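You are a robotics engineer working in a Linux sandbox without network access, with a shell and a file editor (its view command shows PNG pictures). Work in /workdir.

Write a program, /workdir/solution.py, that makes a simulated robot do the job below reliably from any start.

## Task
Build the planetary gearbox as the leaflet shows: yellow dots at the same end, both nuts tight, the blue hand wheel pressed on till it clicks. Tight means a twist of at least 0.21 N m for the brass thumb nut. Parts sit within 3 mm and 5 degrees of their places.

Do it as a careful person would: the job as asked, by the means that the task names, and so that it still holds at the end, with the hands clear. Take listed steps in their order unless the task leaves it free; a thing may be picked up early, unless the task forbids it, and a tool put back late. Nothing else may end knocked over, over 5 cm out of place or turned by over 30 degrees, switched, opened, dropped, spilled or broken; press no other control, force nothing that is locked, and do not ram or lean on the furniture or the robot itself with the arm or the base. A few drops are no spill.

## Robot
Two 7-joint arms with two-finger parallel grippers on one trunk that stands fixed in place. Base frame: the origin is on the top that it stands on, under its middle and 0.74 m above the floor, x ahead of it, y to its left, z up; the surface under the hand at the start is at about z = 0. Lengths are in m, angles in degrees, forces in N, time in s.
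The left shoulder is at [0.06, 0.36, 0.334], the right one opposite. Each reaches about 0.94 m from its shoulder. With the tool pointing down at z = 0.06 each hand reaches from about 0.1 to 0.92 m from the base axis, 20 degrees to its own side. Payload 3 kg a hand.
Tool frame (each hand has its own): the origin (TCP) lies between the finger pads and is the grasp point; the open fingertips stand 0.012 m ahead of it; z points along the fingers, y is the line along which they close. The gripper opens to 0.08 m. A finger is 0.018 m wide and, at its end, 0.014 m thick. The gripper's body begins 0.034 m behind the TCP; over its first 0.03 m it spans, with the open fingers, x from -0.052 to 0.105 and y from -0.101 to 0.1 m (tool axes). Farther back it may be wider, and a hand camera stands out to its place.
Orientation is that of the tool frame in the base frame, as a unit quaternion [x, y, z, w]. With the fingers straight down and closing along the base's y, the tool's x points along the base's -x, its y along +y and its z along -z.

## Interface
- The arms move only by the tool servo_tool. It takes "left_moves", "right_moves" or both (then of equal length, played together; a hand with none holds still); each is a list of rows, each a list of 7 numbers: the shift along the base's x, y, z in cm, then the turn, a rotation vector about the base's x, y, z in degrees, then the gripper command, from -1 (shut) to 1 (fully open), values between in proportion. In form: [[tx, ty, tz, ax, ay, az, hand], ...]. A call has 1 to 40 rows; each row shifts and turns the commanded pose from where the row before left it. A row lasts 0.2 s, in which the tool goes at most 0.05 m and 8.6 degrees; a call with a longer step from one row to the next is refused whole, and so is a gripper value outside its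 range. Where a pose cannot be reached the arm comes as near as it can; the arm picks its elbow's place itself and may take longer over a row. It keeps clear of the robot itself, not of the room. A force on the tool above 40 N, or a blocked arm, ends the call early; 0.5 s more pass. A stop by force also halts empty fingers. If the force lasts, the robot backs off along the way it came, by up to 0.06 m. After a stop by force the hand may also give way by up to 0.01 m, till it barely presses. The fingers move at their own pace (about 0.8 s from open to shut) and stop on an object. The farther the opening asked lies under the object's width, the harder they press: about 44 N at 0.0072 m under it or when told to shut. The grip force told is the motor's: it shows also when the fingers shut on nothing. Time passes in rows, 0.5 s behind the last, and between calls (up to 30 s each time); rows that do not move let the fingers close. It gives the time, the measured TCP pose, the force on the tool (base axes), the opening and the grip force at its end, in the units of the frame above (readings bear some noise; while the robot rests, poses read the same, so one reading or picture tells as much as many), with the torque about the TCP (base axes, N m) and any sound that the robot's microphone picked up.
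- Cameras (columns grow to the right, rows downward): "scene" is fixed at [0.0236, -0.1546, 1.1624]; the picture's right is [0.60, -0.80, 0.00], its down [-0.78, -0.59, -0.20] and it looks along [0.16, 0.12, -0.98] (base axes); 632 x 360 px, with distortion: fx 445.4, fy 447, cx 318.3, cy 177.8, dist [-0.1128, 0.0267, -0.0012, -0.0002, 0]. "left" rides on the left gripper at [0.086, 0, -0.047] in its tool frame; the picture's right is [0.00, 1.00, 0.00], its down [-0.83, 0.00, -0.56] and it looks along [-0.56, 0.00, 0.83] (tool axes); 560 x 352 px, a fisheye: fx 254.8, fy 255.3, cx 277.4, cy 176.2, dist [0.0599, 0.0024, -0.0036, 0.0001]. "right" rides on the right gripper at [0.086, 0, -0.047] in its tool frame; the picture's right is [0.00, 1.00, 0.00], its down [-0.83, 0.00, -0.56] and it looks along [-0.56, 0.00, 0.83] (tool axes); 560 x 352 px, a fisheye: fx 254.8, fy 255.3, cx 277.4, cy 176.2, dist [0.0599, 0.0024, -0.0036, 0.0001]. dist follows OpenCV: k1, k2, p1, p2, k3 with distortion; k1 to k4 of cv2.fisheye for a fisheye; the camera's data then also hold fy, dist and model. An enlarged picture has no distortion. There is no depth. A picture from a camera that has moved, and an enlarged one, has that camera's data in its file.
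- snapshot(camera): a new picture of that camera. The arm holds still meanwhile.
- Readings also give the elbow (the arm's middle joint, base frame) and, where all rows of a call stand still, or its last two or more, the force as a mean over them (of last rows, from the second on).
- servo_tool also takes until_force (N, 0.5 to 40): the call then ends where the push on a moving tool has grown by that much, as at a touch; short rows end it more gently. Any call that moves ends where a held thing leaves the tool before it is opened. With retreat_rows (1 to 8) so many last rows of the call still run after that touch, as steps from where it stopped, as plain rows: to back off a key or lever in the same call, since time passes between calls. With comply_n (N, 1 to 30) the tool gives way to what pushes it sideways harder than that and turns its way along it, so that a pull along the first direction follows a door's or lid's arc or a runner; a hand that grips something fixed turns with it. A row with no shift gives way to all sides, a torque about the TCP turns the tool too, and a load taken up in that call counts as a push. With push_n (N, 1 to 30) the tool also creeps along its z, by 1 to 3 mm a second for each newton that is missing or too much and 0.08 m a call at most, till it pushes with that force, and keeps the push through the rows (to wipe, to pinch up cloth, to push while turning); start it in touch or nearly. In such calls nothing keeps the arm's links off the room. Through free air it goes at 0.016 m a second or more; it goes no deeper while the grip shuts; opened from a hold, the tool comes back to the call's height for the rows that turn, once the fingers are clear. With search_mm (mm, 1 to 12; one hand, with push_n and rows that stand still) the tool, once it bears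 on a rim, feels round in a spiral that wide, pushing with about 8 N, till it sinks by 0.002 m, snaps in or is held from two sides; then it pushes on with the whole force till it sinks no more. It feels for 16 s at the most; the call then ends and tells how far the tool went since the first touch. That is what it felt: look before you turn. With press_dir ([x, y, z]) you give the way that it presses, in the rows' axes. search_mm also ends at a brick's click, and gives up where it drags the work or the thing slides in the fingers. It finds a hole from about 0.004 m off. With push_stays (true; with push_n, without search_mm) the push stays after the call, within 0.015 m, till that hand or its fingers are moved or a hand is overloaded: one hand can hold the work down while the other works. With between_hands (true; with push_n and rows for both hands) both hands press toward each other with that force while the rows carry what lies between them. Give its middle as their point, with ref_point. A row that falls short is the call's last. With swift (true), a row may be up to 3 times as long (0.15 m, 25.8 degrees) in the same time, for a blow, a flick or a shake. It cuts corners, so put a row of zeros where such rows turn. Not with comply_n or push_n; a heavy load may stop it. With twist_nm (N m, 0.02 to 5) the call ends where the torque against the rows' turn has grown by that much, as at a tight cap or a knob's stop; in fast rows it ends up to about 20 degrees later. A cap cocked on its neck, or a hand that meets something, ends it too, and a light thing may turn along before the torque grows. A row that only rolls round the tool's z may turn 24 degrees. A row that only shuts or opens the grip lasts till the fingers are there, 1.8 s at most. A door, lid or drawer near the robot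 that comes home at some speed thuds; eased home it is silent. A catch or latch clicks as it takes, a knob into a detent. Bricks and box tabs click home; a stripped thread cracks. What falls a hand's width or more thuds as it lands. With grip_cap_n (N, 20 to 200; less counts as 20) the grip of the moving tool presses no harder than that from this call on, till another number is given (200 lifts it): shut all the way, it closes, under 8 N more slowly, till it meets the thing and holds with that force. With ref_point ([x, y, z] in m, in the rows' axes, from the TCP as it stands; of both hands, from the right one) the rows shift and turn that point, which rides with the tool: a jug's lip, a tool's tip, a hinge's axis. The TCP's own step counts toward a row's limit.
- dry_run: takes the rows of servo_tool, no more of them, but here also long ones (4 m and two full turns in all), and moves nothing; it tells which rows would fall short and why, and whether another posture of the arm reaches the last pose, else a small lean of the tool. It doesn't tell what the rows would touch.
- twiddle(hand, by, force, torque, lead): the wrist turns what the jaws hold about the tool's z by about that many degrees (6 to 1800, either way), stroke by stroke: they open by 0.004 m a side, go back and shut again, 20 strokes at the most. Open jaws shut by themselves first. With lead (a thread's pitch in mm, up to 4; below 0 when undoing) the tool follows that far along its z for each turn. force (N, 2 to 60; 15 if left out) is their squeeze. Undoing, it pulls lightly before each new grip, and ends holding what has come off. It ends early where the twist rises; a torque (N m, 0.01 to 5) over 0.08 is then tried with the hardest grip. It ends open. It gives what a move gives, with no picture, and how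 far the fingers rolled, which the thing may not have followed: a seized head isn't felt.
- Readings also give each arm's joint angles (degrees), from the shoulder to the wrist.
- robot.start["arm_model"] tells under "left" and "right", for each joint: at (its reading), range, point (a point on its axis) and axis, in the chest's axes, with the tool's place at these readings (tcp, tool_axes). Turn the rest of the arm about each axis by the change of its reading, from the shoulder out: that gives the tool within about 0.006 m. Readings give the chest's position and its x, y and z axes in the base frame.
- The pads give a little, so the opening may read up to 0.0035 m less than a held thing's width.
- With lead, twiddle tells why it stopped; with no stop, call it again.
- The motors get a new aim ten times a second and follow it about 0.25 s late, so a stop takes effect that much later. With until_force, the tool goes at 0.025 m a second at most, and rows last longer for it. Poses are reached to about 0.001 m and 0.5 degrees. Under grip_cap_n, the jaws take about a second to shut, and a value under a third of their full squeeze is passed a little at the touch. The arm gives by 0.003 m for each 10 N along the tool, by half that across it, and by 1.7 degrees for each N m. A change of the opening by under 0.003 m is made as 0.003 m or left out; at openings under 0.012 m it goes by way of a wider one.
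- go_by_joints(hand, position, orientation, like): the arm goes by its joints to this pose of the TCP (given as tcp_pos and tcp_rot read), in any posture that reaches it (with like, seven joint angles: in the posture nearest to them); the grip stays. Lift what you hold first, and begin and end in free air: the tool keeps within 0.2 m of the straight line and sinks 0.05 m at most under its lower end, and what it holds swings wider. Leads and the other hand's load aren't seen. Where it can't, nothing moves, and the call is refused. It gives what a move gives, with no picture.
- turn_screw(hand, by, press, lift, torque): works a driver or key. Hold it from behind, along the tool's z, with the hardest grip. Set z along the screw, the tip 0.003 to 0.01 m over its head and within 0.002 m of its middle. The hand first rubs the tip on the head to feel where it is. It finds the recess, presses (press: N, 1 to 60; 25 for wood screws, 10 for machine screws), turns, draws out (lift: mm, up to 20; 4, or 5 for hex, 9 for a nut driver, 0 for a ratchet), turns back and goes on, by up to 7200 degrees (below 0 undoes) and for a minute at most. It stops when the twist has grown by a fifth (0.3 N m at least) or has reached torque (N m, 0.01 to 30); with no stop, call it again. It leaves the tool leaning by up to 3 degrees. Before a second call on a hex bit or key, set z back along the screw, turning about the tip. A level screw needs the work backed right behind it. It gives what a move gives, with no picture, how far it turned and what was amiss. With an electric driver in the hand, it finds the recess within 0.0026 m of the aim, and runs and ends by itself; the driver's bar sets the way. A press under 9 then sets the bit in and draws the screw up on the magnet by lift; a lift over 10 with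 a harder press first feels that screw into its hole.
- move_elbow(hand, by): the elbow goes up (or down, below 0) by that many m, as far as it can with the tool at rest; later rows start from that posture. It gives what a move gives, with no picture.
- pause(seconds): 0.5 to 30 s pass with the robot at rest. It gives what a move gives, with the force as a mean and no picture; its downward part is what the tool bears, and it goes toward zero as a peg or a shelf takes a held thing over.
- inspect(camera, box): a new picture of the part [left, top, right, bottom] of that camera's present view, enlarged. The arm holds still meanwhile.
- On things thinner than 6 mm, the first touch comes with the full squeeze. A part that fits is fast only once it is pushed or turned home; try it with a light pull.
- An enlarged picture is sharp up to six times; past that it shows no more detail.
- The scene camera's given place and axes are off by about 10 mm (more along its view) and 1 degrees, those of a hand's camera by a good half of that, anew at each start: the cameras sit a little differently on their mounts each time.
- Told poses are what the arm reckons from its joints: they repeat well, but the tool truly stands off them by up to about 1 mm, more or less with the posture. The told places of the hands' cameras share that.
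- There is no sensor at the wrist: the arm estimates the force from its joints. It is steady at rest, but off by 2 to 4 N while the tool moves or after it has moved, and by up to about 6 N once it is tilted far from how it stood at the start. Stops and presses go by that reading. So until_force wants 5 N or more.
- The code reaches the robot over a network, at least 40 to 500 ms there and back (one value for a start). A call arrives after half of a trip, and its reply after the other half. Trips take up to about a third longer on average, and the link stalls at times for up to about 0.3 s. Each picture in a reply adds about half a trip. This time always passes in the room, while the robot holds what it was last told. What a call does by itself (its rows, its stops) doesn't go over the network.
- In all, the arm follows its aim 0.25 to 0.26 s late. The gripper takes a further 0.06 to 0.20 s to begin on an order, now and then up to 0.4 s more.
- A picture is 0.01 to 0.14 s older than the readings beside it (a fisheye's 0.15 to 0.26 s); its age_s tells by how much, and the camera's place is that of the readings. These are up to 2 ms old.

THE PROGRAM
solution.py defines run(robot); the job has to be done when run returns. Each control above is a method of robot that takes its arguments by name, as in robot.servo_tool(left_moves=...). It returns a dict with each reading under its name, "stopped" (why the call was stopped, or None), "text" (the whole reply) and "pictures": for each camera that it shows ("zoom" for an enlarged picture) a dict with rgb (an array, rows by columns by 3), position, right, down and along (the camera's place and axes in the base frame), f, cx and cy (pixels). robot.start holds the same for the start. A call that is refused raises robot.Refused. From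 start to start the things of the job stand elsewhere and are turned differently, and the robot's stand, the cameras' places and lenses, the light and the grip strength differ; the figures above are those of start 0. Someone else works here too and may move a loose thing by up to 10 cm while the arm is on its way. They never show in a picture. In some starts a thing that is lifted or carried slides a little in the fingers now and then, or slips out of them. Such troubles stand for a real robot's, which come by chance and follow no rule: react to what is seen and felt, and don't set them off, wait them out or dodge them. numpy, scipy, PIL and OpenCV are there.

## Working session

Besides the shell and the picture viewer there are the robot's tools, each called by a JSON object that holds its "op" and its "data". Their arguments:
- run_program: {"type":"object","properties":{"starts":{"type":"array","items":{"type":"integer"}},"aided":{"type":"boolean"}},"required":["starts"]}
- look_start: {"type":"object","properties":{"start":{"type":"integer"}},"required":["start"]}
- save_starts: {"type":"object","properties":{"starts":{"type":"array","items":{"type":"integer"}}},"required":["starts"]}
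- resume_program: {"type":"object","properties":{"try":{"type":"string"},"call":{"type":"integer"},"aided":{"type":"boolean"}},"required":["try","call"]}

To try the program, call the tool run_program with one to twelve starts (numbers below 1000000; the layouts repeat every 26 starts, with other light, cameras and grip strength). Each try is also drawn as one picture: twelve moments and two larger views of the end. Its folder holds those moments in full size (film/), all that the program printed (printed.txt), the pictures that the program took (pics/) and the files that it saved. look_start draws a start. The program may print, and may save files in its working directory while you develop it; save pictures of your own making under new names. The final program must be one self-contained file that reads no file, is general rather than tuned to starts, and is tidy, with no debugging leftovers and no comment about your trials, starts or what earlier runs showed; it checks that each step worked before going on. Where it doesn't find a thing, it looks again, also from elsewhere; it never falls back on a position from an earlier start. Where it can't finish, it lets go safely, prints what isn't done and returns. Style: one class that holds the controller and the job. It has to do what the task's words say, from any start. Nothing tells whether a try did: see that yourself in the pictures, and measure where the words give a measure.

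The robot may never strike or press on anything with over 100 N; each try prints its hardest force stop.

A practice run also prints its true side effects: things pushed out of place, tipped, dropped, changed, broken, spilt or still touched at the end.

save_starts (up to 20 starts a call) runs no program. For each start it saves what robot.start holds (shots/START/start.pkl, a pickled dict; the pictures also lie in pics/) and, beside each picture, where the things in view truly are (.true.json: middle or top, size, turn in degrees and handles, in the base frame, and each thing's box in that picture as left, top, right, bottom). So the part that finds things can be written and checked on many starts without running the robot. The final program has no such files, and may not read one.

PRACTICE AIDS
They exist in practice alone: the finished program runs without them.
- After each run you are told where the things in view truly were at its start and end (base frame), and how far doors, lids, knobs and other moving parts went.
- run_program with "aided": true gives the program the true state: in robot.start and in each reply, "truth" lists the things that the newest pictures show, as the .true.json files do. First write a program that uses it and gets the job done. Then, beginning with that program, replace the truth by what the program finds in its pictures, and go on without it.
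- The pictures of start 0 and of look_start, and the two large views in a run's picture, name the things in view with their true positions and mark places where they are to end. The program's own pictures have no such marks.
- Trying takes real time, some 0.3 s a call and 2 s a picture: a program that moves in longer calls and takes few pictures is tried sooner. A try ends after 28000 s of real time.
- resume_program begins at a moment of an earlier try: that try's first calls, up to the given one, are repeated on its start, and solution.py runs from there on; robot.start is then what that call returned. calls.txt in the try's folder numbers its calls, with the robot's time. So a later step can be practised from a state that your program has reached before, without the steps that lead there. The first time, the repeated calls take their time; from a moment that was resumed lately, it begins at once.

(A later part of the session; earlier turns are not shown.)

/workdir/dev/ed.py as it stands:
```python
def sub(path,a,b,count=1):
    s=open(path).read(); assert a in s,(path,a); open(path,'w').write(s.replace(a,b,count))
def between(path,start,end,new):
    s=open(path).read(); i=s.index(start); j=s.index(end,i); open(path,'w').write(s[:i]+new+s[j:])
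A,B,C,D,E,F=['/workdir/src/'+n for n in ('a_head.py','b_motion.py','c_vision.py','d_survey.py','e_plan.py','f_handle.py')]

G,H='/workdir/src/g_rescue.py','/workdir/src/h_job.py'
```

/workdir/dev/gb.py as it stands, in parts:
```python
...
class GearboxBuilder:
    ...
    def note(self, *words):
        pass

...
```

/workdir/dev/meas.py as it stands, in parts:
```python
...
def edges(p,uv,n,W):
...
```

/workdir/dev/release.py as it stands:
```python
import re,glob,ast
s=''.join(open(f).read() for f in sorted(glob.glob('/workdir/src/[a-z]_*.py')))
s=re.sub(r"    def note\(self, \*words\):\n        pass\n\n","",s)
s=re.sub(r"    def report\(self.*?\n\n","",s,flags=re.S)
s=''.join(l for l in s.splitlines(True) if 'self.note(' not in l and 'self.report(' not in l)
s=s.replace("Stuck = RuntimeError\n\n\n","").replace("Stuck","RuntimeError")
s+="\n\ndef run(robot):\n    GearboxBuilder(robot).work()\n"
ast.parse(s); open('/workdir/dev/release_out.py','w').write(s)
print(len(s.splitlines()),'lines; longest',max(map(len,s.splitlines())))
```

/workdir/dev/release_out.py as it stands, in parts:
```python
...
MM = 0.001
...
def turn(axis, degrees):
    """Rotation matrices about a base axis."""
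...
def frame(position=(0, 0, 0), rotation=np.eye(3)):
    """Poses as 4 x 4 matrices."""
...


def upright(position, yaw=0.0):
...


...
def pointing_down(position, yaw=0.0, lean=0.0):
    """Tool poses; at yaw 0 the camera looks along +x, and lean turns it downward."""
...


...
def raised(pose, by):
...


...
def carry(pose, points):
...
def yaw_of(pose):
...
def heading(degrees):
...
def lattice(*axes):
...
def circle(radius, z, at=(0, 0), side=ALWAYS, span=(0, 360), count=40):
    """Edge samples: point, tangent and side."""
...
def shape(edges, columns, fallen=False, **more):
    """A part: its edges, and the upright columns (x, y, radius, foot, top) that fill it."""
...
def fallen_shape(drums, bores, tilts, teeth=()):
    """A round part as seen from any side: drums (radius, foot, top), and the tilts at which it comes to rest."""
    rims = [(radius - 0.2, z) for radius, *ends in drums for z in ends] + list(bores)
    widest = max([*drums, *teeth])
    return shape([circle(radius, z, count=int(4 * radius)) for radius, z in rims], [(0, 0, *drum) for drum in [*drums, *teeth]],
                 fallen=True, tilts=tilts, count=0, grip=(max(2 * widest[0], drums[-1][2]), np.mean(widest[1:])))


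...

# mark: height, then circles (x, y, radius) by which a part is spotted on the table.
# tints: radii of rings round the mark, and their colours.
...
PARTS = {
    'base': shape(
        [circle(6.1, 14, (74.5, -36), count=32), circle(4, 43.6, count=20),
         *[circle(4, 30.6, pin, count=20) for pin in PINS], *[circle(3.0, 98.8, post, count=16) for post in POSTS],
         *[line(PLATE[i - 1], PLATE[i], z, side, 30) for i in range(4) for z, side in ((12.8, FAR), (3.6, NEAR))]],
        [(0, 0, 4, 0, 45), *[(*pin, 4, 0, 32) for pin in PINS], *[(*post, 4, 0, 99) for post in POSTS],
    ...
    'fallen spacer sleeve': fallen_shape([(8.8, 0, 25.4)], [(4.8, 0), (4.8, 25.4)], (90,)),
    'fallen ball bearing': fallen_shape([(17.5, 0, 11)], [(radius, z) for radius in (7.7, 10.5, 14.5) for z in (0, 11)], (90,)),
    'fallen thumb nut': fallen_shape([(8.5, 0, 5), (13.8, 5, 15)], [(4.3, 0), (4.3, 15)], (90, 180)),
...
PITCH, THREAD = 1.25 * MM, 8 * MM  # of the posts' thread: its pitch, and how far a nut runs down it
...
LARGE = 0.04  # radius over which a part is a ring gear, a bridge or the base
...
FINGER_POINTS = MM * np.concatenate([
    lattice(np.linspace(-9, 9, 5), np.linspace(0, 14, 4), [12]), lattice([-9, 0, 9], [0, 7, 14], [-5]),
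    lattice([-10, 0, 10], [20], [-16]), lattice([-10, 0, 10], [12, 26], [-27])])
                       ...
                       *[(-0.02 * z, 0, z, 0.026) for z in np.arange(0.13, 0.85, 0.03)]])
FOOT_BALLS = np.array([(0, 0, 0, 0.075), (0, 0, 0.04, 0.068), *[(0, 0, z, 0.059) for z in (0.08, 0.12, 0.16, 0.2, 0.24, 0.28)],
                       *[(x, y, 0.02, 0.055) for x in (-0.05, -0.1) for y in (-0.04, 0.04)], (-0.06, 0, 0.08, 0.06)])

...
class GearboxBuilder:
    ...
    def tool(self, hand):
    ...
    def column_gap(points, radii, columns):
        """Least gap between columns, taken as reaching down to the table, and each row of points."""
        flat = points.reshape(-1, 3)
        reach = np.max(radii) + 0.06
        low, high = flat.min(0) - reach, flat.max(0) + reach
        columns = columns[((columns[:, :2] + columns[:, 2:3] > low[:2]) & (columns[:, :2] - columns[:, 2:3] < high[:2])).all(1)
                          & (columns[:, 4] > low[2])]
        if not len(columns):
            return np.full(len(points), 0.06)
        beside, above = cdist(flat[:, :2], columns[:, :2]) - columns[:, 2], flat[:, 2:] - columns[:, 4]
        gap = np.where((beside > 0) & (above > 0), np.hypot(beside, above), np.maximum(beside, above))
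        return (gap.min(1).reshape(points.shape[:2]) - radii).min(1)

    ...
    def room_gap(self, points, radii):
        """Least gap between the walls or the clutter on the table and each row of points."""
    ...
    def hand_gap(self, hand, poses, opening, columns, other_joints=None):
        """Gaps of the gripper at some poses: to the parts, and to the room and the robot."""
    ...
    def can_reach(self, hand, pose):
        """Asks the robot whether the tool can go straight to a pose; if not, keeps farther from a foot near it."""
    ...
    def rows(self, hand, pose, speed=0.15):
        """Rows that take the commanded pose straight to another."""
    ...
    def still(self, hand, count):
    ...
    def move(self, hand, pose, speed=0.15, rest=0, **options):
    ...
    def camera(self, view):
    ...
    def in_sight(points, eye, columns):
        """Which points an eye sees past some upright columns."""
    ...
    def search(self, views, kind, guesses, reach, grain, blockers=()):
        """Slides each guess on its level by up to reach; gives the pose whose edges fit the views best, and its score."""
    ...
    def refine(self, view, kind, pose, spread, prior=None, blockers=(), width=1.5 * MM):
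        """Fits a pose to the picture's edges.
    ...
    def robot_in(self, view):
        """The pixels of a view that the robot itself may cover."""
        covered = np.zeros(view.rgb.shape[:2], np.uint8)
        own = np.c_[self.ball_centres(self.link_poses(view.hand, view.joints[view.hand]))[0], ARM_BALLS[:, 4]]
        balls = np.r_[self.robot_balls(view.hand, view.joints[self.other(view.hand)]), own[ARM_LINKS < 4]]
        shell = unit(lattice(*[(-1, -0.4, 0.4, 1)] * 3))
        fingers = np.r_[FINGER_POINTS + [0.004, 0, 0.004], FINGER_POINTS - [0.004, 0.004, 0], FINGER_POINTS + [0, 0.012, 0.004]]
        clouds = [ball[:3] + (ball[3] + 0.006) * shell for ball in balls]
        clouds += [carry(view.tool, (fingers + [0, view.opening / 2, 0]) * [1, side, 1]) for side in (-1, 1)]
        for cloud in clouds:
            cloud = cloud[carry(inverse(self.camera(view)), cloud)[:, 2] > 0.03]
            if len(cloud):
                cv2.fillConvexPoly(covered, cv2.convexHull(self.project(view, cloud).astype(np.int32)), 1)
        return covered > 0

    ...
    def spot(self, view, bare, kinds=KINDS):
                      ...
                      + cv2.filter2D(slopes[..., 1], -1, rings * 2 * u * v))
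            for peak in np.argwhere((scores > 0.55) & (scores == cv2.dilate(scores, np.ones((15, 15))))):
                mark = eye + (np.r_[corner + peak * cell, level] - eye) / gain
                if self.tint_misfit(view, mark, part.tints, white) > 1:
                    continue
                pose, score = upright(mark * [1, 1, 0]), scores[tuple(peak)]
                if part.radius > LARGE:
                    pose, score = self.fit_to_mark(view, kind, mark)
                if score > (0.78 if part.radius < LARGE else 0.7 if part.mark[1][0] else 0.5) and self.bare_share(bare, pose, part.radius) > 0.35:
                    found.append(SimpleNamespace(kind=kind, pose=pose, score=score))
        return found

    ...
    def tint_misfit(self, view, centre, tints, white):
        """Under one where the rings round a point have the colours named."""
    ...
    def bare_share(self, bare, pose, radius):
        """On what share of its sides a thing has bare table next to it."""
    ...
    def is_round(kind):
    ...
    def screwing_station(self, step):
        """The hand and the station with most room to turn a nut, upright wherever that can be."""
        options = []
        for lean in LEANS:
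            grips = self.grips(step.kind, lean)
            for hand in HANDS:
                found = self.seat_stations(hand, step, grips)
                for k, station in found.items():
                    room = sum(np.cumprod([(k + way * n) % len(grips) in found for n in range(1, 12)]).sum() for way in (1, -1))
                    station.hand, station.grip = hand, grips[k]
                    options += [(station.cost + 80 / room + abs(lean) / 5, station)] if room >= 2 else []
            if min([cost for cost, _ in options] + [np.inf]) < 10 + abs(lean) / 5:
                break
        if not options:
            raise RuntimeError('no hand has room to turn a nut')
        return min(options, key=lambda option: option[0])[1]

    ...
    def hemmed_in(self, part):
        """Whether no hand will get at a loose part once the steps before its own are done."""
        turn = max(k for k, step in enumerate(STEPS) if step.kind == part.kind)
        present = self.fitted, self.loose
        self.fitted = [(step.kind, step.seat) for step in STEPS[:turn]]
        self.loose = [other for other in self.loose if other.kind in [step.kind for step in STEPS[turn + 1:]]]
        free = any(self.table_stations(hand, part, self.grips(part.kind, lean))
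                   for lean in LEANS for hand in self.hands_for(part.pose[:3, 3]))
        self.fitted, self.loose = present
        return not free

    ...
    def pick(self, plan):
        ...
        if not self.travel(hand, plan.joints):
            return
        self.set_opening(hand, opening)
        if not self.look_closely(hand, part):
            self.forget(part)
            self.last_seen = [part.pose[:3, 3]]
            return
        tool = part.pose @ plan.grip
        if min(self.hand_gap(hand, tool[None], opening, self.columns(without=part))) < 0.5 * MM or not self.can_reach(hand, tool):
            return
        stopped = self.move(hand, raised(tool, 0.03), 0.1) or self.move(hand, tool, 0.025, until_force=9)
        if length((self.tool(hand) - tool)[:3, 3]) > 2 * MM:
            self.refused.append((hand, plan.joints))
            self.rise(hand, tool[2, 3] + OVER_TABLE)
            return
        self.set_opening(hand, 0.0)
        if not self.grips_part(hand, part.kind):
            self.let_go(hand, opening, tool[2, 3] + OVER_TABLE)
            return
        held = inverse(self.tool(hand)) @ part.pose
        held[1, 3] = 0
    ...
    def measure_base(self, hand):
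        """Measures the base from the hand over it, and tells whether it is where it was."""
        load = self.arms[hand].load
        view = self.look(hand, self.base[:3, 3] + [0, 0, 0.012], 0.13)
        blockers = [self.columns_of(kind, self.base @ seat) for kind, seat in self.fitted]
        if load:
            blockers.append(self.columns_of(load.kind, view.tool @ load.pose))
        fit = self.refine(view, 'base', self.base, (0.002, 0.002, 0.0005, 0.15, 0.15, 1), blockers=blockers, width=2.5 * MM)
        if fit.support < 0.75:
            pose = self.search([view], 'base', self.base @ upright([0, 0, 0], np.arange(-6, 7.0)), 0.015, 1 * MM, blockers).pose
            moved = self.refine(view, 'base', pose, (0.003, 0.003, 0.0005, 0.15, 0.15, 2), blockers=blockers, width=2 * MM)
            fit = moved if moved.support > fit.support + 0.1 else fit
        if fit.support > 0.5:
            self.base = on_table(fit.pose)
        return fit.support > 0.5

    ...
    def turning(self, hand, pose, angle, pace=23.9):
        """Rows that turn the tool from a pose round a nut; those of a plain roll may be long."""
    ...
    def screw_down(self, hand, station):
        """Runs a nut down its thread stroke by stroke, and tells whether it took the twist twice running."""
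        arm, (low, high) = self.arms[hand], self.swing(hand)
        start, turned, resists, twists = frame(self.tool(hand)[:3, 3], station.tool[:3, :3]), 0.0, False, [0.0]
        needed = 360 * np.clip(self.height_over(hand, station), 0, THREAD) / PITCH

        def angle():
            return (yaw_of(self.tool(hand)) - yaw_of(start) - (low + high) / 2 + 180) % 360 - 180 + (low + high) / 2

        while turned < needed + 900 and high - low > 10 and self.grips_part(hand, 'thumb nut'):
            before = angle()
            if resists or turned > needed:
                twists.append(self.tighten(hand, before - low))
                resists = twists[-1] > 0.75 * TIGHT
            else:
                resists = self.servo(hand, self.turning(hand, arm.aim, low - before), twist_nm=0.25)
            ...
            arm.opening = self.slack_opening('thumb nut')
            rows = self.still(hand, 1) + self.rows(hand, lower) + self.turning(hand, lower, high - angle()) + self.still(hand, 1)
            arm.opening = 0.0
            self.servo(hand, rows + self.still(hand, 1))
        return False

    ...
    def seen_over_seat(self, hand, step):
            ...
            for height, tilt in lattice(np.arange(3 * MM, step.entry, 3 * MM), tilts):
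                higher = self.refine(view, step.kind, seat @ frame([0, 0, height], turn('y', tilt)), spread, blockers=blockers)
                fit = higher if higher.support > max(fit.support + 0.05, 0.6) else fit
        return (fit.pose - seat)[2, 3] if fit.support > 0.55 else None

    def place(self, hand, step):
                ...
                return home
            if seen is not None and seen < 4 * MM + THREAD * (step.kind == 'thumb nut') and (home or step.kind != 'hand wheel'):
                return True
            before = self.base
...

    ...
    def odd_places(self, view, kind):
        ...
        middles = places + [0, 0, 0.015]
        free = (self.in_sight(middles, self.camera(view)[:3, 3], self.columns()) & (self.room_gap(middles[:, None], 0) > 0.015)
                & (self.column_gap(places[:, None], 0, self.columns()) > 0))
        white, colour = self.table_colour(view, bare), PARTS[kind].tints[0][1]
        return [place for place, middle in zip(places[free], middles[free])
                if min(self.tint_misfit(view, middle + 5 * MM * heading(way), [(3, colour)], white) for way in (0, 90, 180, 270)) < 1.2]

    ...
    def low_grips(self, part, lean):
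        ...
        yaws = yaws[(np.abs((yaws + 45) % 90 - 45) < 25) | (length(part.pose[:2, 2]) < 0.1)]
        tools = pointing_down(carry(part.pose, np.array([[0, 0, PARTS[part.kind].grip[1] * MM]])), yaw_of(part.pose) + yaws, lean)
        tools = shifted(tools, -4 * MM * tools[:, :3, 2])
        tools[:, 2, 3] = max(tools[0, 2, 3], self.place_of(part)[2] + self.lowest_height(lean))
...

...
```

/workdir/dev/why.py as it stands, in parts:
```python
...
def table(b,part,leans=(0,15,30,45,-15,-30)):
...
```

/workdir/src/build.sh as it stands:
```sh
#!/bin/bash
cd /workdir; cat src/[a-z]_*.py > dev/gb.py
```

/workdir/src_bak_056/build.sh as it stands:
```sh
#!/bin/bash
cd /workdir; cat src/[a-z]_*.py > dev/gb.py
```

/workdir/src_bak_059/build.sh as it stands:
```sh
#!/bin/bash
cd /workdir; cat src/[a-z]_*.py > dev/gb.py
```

```bash
cd /workdir; python3 - <<'EOF'
import sys; sys.path.insert(0,'dev')
from ed import *
sub(A,"""    return shape([circle(radius, z, count=int(4 * radius)) for radius, z in rims], [(0, 0, *drum) for drum in [*drums, *teeth]],
                 fallen=True, tilts=tilts, count=0, grip=(max(2 * widest[0], drums[-1][2]), np.mean(widest[1:])))""",
"""    return shape([circle(radius, z, count=int(4 * radius)) for radius, z in rims],
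                 [(0, 0, *drum) for drum in [*drums, *teeth]],
                 fallen=True, tilts=tilts, count=0, grip=(max(2 * widest[0], drums[-1][2]), np.mean(widest[1:])))""")
sub(A,"[(radius, z) for radius in (7.7, 10.5, 14.5) for z in (0, 11)], (90,)),","lattice((7.7, 10.5, 14.5), (0, 11)), (90,)),")
sub(A,"""FOOT_BALLS = np.array([(0, 0, 0, 0.075), (0, 0, 0.04, 0.068), *[(0, 0, z, 0.059) for z in (0.08, 0.12, 0.16, 0.2, 0.24, 0.28)],
                       *[(x, y, 0.02, 0.055) for x in (-0.05, -0.1) for y in (-0.04, 0.04)], (-0.06, 0, 0.08, 0.06)])""",
"""FOOT_BALLS = np.array([(0, 0, 0, 0.075), (0, 0, 0.04, 0.068), (-0.06, 0, 0.08, 0.06),
                       *[(0, 0, z, 0.059) for z in (0.08, 0.12, 0.16, 0.2, 0.24, 0.28)],
                       *[(x, y, 0.02, 0.055) for x in (-0.05, -0.1) for y in (-0.04, 0.04)]])""")
sub(A,"# mark: height, then circles (x, y, radius) by which a part is spotted on the table.","# mark: height, middle and radii of the circles by which a part is spotted on the table.")
sub(B,"""        columns = columns[((columns[:, :2] + columns[:, 2:3] > low[:2]) & (columns[:, :2] - columns[:, 2:3] < high[:2])).all(1)
                          & (columns[:, 4] > low[2])]""",
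"""        near = (columns[:, :2] + columns[:, 2:3] > low[:2]) & (columns[:, :2] - columns[:, 2:3] < high[:2])
        columns = columns[near.all(1) & (columns[:, 4] > low[2])]""")
sub(D,"fingers = np.r_[FINGER_POINTS + [0.004, 0, 0.004], FINGER_POINTS - [0.004, 0.004, 0], FINGER_POINTS + [0, 0.012, 0.004]]",
 "fingers = np.concatenate([FINGER_POINTS + MM * np.array(more) for more in ((4, 0, 4), (-4, -4, 0), (0, 12, 4))])")
sub(D,"""                if score > (0.78 if part.radius < LARGE else 0.7 if part.mark[1][0] else 0.5) and self.bare_share(bare, pose, part.radius) > 0.35:
""","""                enough = 0.78 if part.radius < LARGE else 0.5 if self.is_round(kind) else 0.7
                if score > enough and self.bare_share(bare, pose, part.radius) > 0.35:
""")
sub(E,"""                    room = sum(np.cumprod([(k + way * n) % len(grips) in found for n in range(1, 12)]).sum() for way in (1, -1))
""","""                    room = sum(np.cumprod([(k + way * n) % len(grips) in found for n in range(1, 12)]).sum()
                               for way in (1, -1))
""")
sub(E,"        turn = max(k for k, step","        own = max(k for k, step"); sub(E,"STEPS[:turn]]","STEPS[:own]]"); sub(E,"STEPS[turn + 1:]","STEPS[own + 1:]")
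sub(F,"""        if min(self.hand_gap(hand, tool[None], opening, self.columns(without=part))) < 0.5 * MM or not self.can_reach(hand, tool):
""","""        gap = min(self.hand_gap(hand, tool[None], opening, self.columns(without=part)))
        if gap < 0.5 * MM or not self.can_reach(hand, tool):
""")
sub(F,"""            pose = self.search([view], 'base', self.base @ upright([0, 0, 0], np.arange(-6, 7.0)), 0.015, 1 * MM, blockers).pose
""","""            guesses = self.base @ upright([0, 0, 0], np.arange(-6, 7.0))
            pose = self.search([view], 'base', guesses, 0.015, 1 * MM, blockers).pose
""")
sub(F,"""            rows = self.still(hand, 1) + self.rows(hand, lower) + self.turning(hand, lower, high - angle()) + self.still(hand, 1)
""","""            rows = self.still(hand, 1) + self.rows(hand, lower) + self.turning(hand, lower, high - angle())
            rows += self.still(hand, 1)
""")
sub(F,"""                higher = self.refine(view, step.kind, seat @ frame([0, 0, height], turn('y', tilt)), spread, blockers=blockers)
""","""                guess = seat @ frame([0, 0, height], turn('y', tilt))
                higher = self.refine(view, step.kind, guess, spread, blockers=blockers)
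""")
sub(F,"""            if seen is not None and seen < 4 * MM + THREAD * (step.kind == 'thumb nut') and (home or step.kind != 'hand wheel'):
""","""            seated = seen is not None and seen < 4 * MM + THREAD * (step.kind == 'thumb nut')
            if seated and (home or step.kind != 'hand wheel'):
""")
sub(G,"""        free = (self.in_sight(middles, self.camera(view)[:3, 3], self.columns()) & (self.room_gap(middles[:, None], 0) > 0.015)
                & (self.column_gap(places[:, None], 0, self.columns()) > 0))
""","""        free = (self.in_sight(middles, self.camera(view)[:3, 3], self.columns())
                & (self.room_gap(middles[:, None], 0) > 0.015) & (self.column_gap(places[:, None], 0, self.columns()) > 0))
""")
sub(G,"""                if min(self.tint_misfit(view, middle + 5 * MM * heading(way), [(3, colour)], white) for way in (0, 90, 180, 270)) < 1.2]""",
"""                if any(self.tint_misfit(view, middle + 5 * MM * heading(way), [(3, colour)], white) < 1.2
                       for way in (0, 90, 180, 270))]""")
sub(G,"""        tools = pointing_down(carry(part.pose, np.array([[0, 0, PARTS[part.kind].grip[1] * MM]])), yaw_of(part.pose) + yaws, lean)
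""","""        widest = carry(part.pose, np.array([[0, 0, PARTS[part.kind].grip[1] * MM]]))
        tools = pointing_down(widest, yaw_of(part.pose) + yaws, lean)
""")
s=open('dev/release.py').read()
s=s.replace('s+="\\n\\ndef run','s=re.sub(r"\\n{4,}","\\n\\n\\n",s); s=re.sub(r"\\n\\n\\n(?=    )","\\n\\n",s); s=re.sub(r"(?<=\\S)\\n(?=    # ---)","\\n\\n",s); s=s.rstrip("\\n")+"\\n"\ns+="\\n\\ndef run')
open('dev/release.py','w').write(s)
EOF
bash src/build.sh; python3 dev/release.py; awk 'length>125{print FILENAME":"NR": "length": "$0}' dev/release_out.py; sed -n 328,345p dev/release_out.py; tail -22 dev/release_out.py
cat > dev/lint.py <<'EOF'
import ast,sys,builtins,re
src=open(sys.argv[1]).read(); T=ast.parse(src)
glob=set(dir(builtins))
for n in T.body:
    for x in ast.walk(n) if isinstance(n,(ast.Assign,ast.Import,ast.ImportFrom)) else [n]:
        if isinstance(x,ast.Name) and isinstance(x.ctx,ast.Store): glob.add(x.id)
        if isinstance(x,ast.alias): glob.add((x.asname or x.name).split('.')[0])
        if isinstance(x,(ast.FunctionDef,ast.ClassDef)): glob.add(x.name)
fs=[n for n in T.body if isinstance(n,ast.FunctionDef)]+[m for n in T.body if isinstance(n,ast.ClassDef) for m in n.body if isinstance(m,ast.FunctionDef)]
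for f in fs:
    st={x.id for x in ast.walk(f) if isinstance(x,ast.Name) and isinstance(x.ctx,ast.Store)}|{a.arg for x in ast.walk(f) if isinstance(x,ast.arguments) for a in x.args+x.kwonlyargs+[y for y in(x.vararg,x.kwarg) if y]}|{x.name for x in ast.walk(f) if isinstance(x,(ast.FunctionDef,ast.ExceptHandler)) and x is not f}
    ld={x.id for x in ast.walk(f) if isinstance(x,ast.Name) and isinstance(x.ctx,ast.Load)}
    if ld-st-glob: print('undefined',f.name,ld-st-glob)
    if st-ld-{'_','self','attempt'}: print('unused',f.name,st-ld-{'_','self','attempt'})
    if len(re.findall(r'\b'+f.name+r'\b',src))<2: print('never called',f.name)
meths={f.name for f in fs}; attrs={x.attr for x in ast.walk(T) if isinstance(x,ast.Attribute) and isinstance(x.ctx,ast.Store)}
print('unknown self attrs',{x.attr for x in ast.walk(T) if isinstance(x,ast.Attribute) and isinstance(x.value,ast.Name) and x.value.id=='self'}-meths-attrs)
for g in glob-set(dir(builtins)):
    if len(re.findall(r'\b'+g+r'\b',src))<2: print('unused global',g)
EOF
python3 dev/lint.py dev/release_out.py; grep -n "truth\|note\|report\|open(" dev/release_out.py; OMP_NUM_THREADS=1 python3 -c "
import sys; sys.path.insert(0,'dev'); import release_out as r; print(r.PARTS['fallen ball bearing'].edges.shape)"
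```

```text
2007 lines; longest 126
dev/release_out.py:878: 126:         offsets = steps[best + 1] + np.clip(0.25 * (before - after) / np.minimum(before - 2 * peak + after, -1e-6), -0.5, 0.5)
dev/release_out.py:1080: 126:         poses = shifted(poses, point - carry(poses @ self.arms[hand].mount, np.array([[0, 0.1 * -distance, distance]]))[:, 0])
dev/release_out.py:1281: 126:                 found[k] = SimpleNamespace(cost=best[0] + tight + stop[k] / 0.02, joints=best[1], tool=tools[k], stop=stop[k])
dev/release_out.py:1492: 126:         return best.support > 0.55 and length((best.pose - held)[:3, 3]) < 2 * MM and tilt_of(inverse(held) @ best.pose) < 2.5
MAP_POINTS = lattice(*[MAP_CORNER[i] + MAP_CELL * np.arange(MAP_SHAPE[i]) for i in (0, 1)], [0]).reshape(*MAP_SHAPE, 3)
MAP_X, MAP_Y = MAP_POINTS[..., 0], MAP_POINTS[..., 1]
MAP_MIDDLE = (np.abs(MAP_X - 0.27) < 0.17) & (np.abs(MAP_Y + 0.08) < 0.36)
LEAFLET_SLOPE = np.tan(np.radians(60))

# Where each hand first looks at the table.
SURVEY = {'left': [(0.17, 0.3), (0.46, 0.3), (0.46, 0.03), (0.17, 0.03)],
          'right': [(0.17, -0.24), (0.46, -0.24), (0.46, -0.5), (0.15, -0.52), (0.42, -0.74)]}


class GearboxBuilder:
    """The controller of both arms, and the job."""

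    def __init__(self, robot):
        self.robot = robot
        self.now = robot.start
        self.random = np.random.default_rng(0)
        self.arms = {hand: self.arm_of(hand) for hand in HANDS}
                self.rise(hand, OVER_POSTS + 0.03)
                self.set_down(hand, arm.load.source)
            if not arm.load and not arm.opening:
                self.let_go(hand, 0.08, self.tool(hand)[2, 3] + 0.05)
        for hand in HANDS:
            self.park(hand)

    def work(self):
        """Does the whole job, or tells what is left of it."""
        try:
            self.survey()
            for step in STEPS:
                self.build(step)
            print('The gearbox is built: both nuts are tight and the hand wheel has clicked.')
        except Exception as trouble:
            left = ', '.join(step.kind for step in STEPS[len(self.fitted):])
            print(f'Stopped, because {trouble}. Not done: {left}.')
        self.withdraw()


def run(robot):
    GearboxBuilder(robot).work()
never called run
never called __init__
unused go_by_route {None}
unused pick {'stopped'}
unknown self attrs set()
unused global run
(398, 7)
```

```bash
cd /workdir; python3 - <<'EOF'
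import sys; sys.path.insert(0,'dev')
from ed import *
sub(F,"""        stopped = self.move(hand, raised(tool, 0.03), 0.1) or self.move(hand, tool, 0.025, until_force=9)
        self.note('at grip', (self.tool(hand) - tool)[:3, 3] * 1000, stopped)
""","""        if not self.move(hand, raised(tool, 0.03), 0.1):
            self.move(hand, tool, 0.025, until_force=9)
        self.note('at grip', (self.tool(hand) - tool)[:3, 3] * 1000)
""")
EOF
bash src/build.sh; python3 dev/release.py; python3 dev/lint.py dev/release_out.py; cp dev/release_out.py solution.py; cp solution.py dev/release_060.py; free -m; df -h /workdir | tail -1
```

```text
2008 lines; longest 126
never called run
never called __init__
unused go_by_route {None}
unknown self attrs set()
unused global run
               total        used        free      shared  buff/cache   available
Mem:            3984         399        3286          13         562        3585
Swap:              0           0           0
/dev/vda        252G   13G   69G  16% /
```

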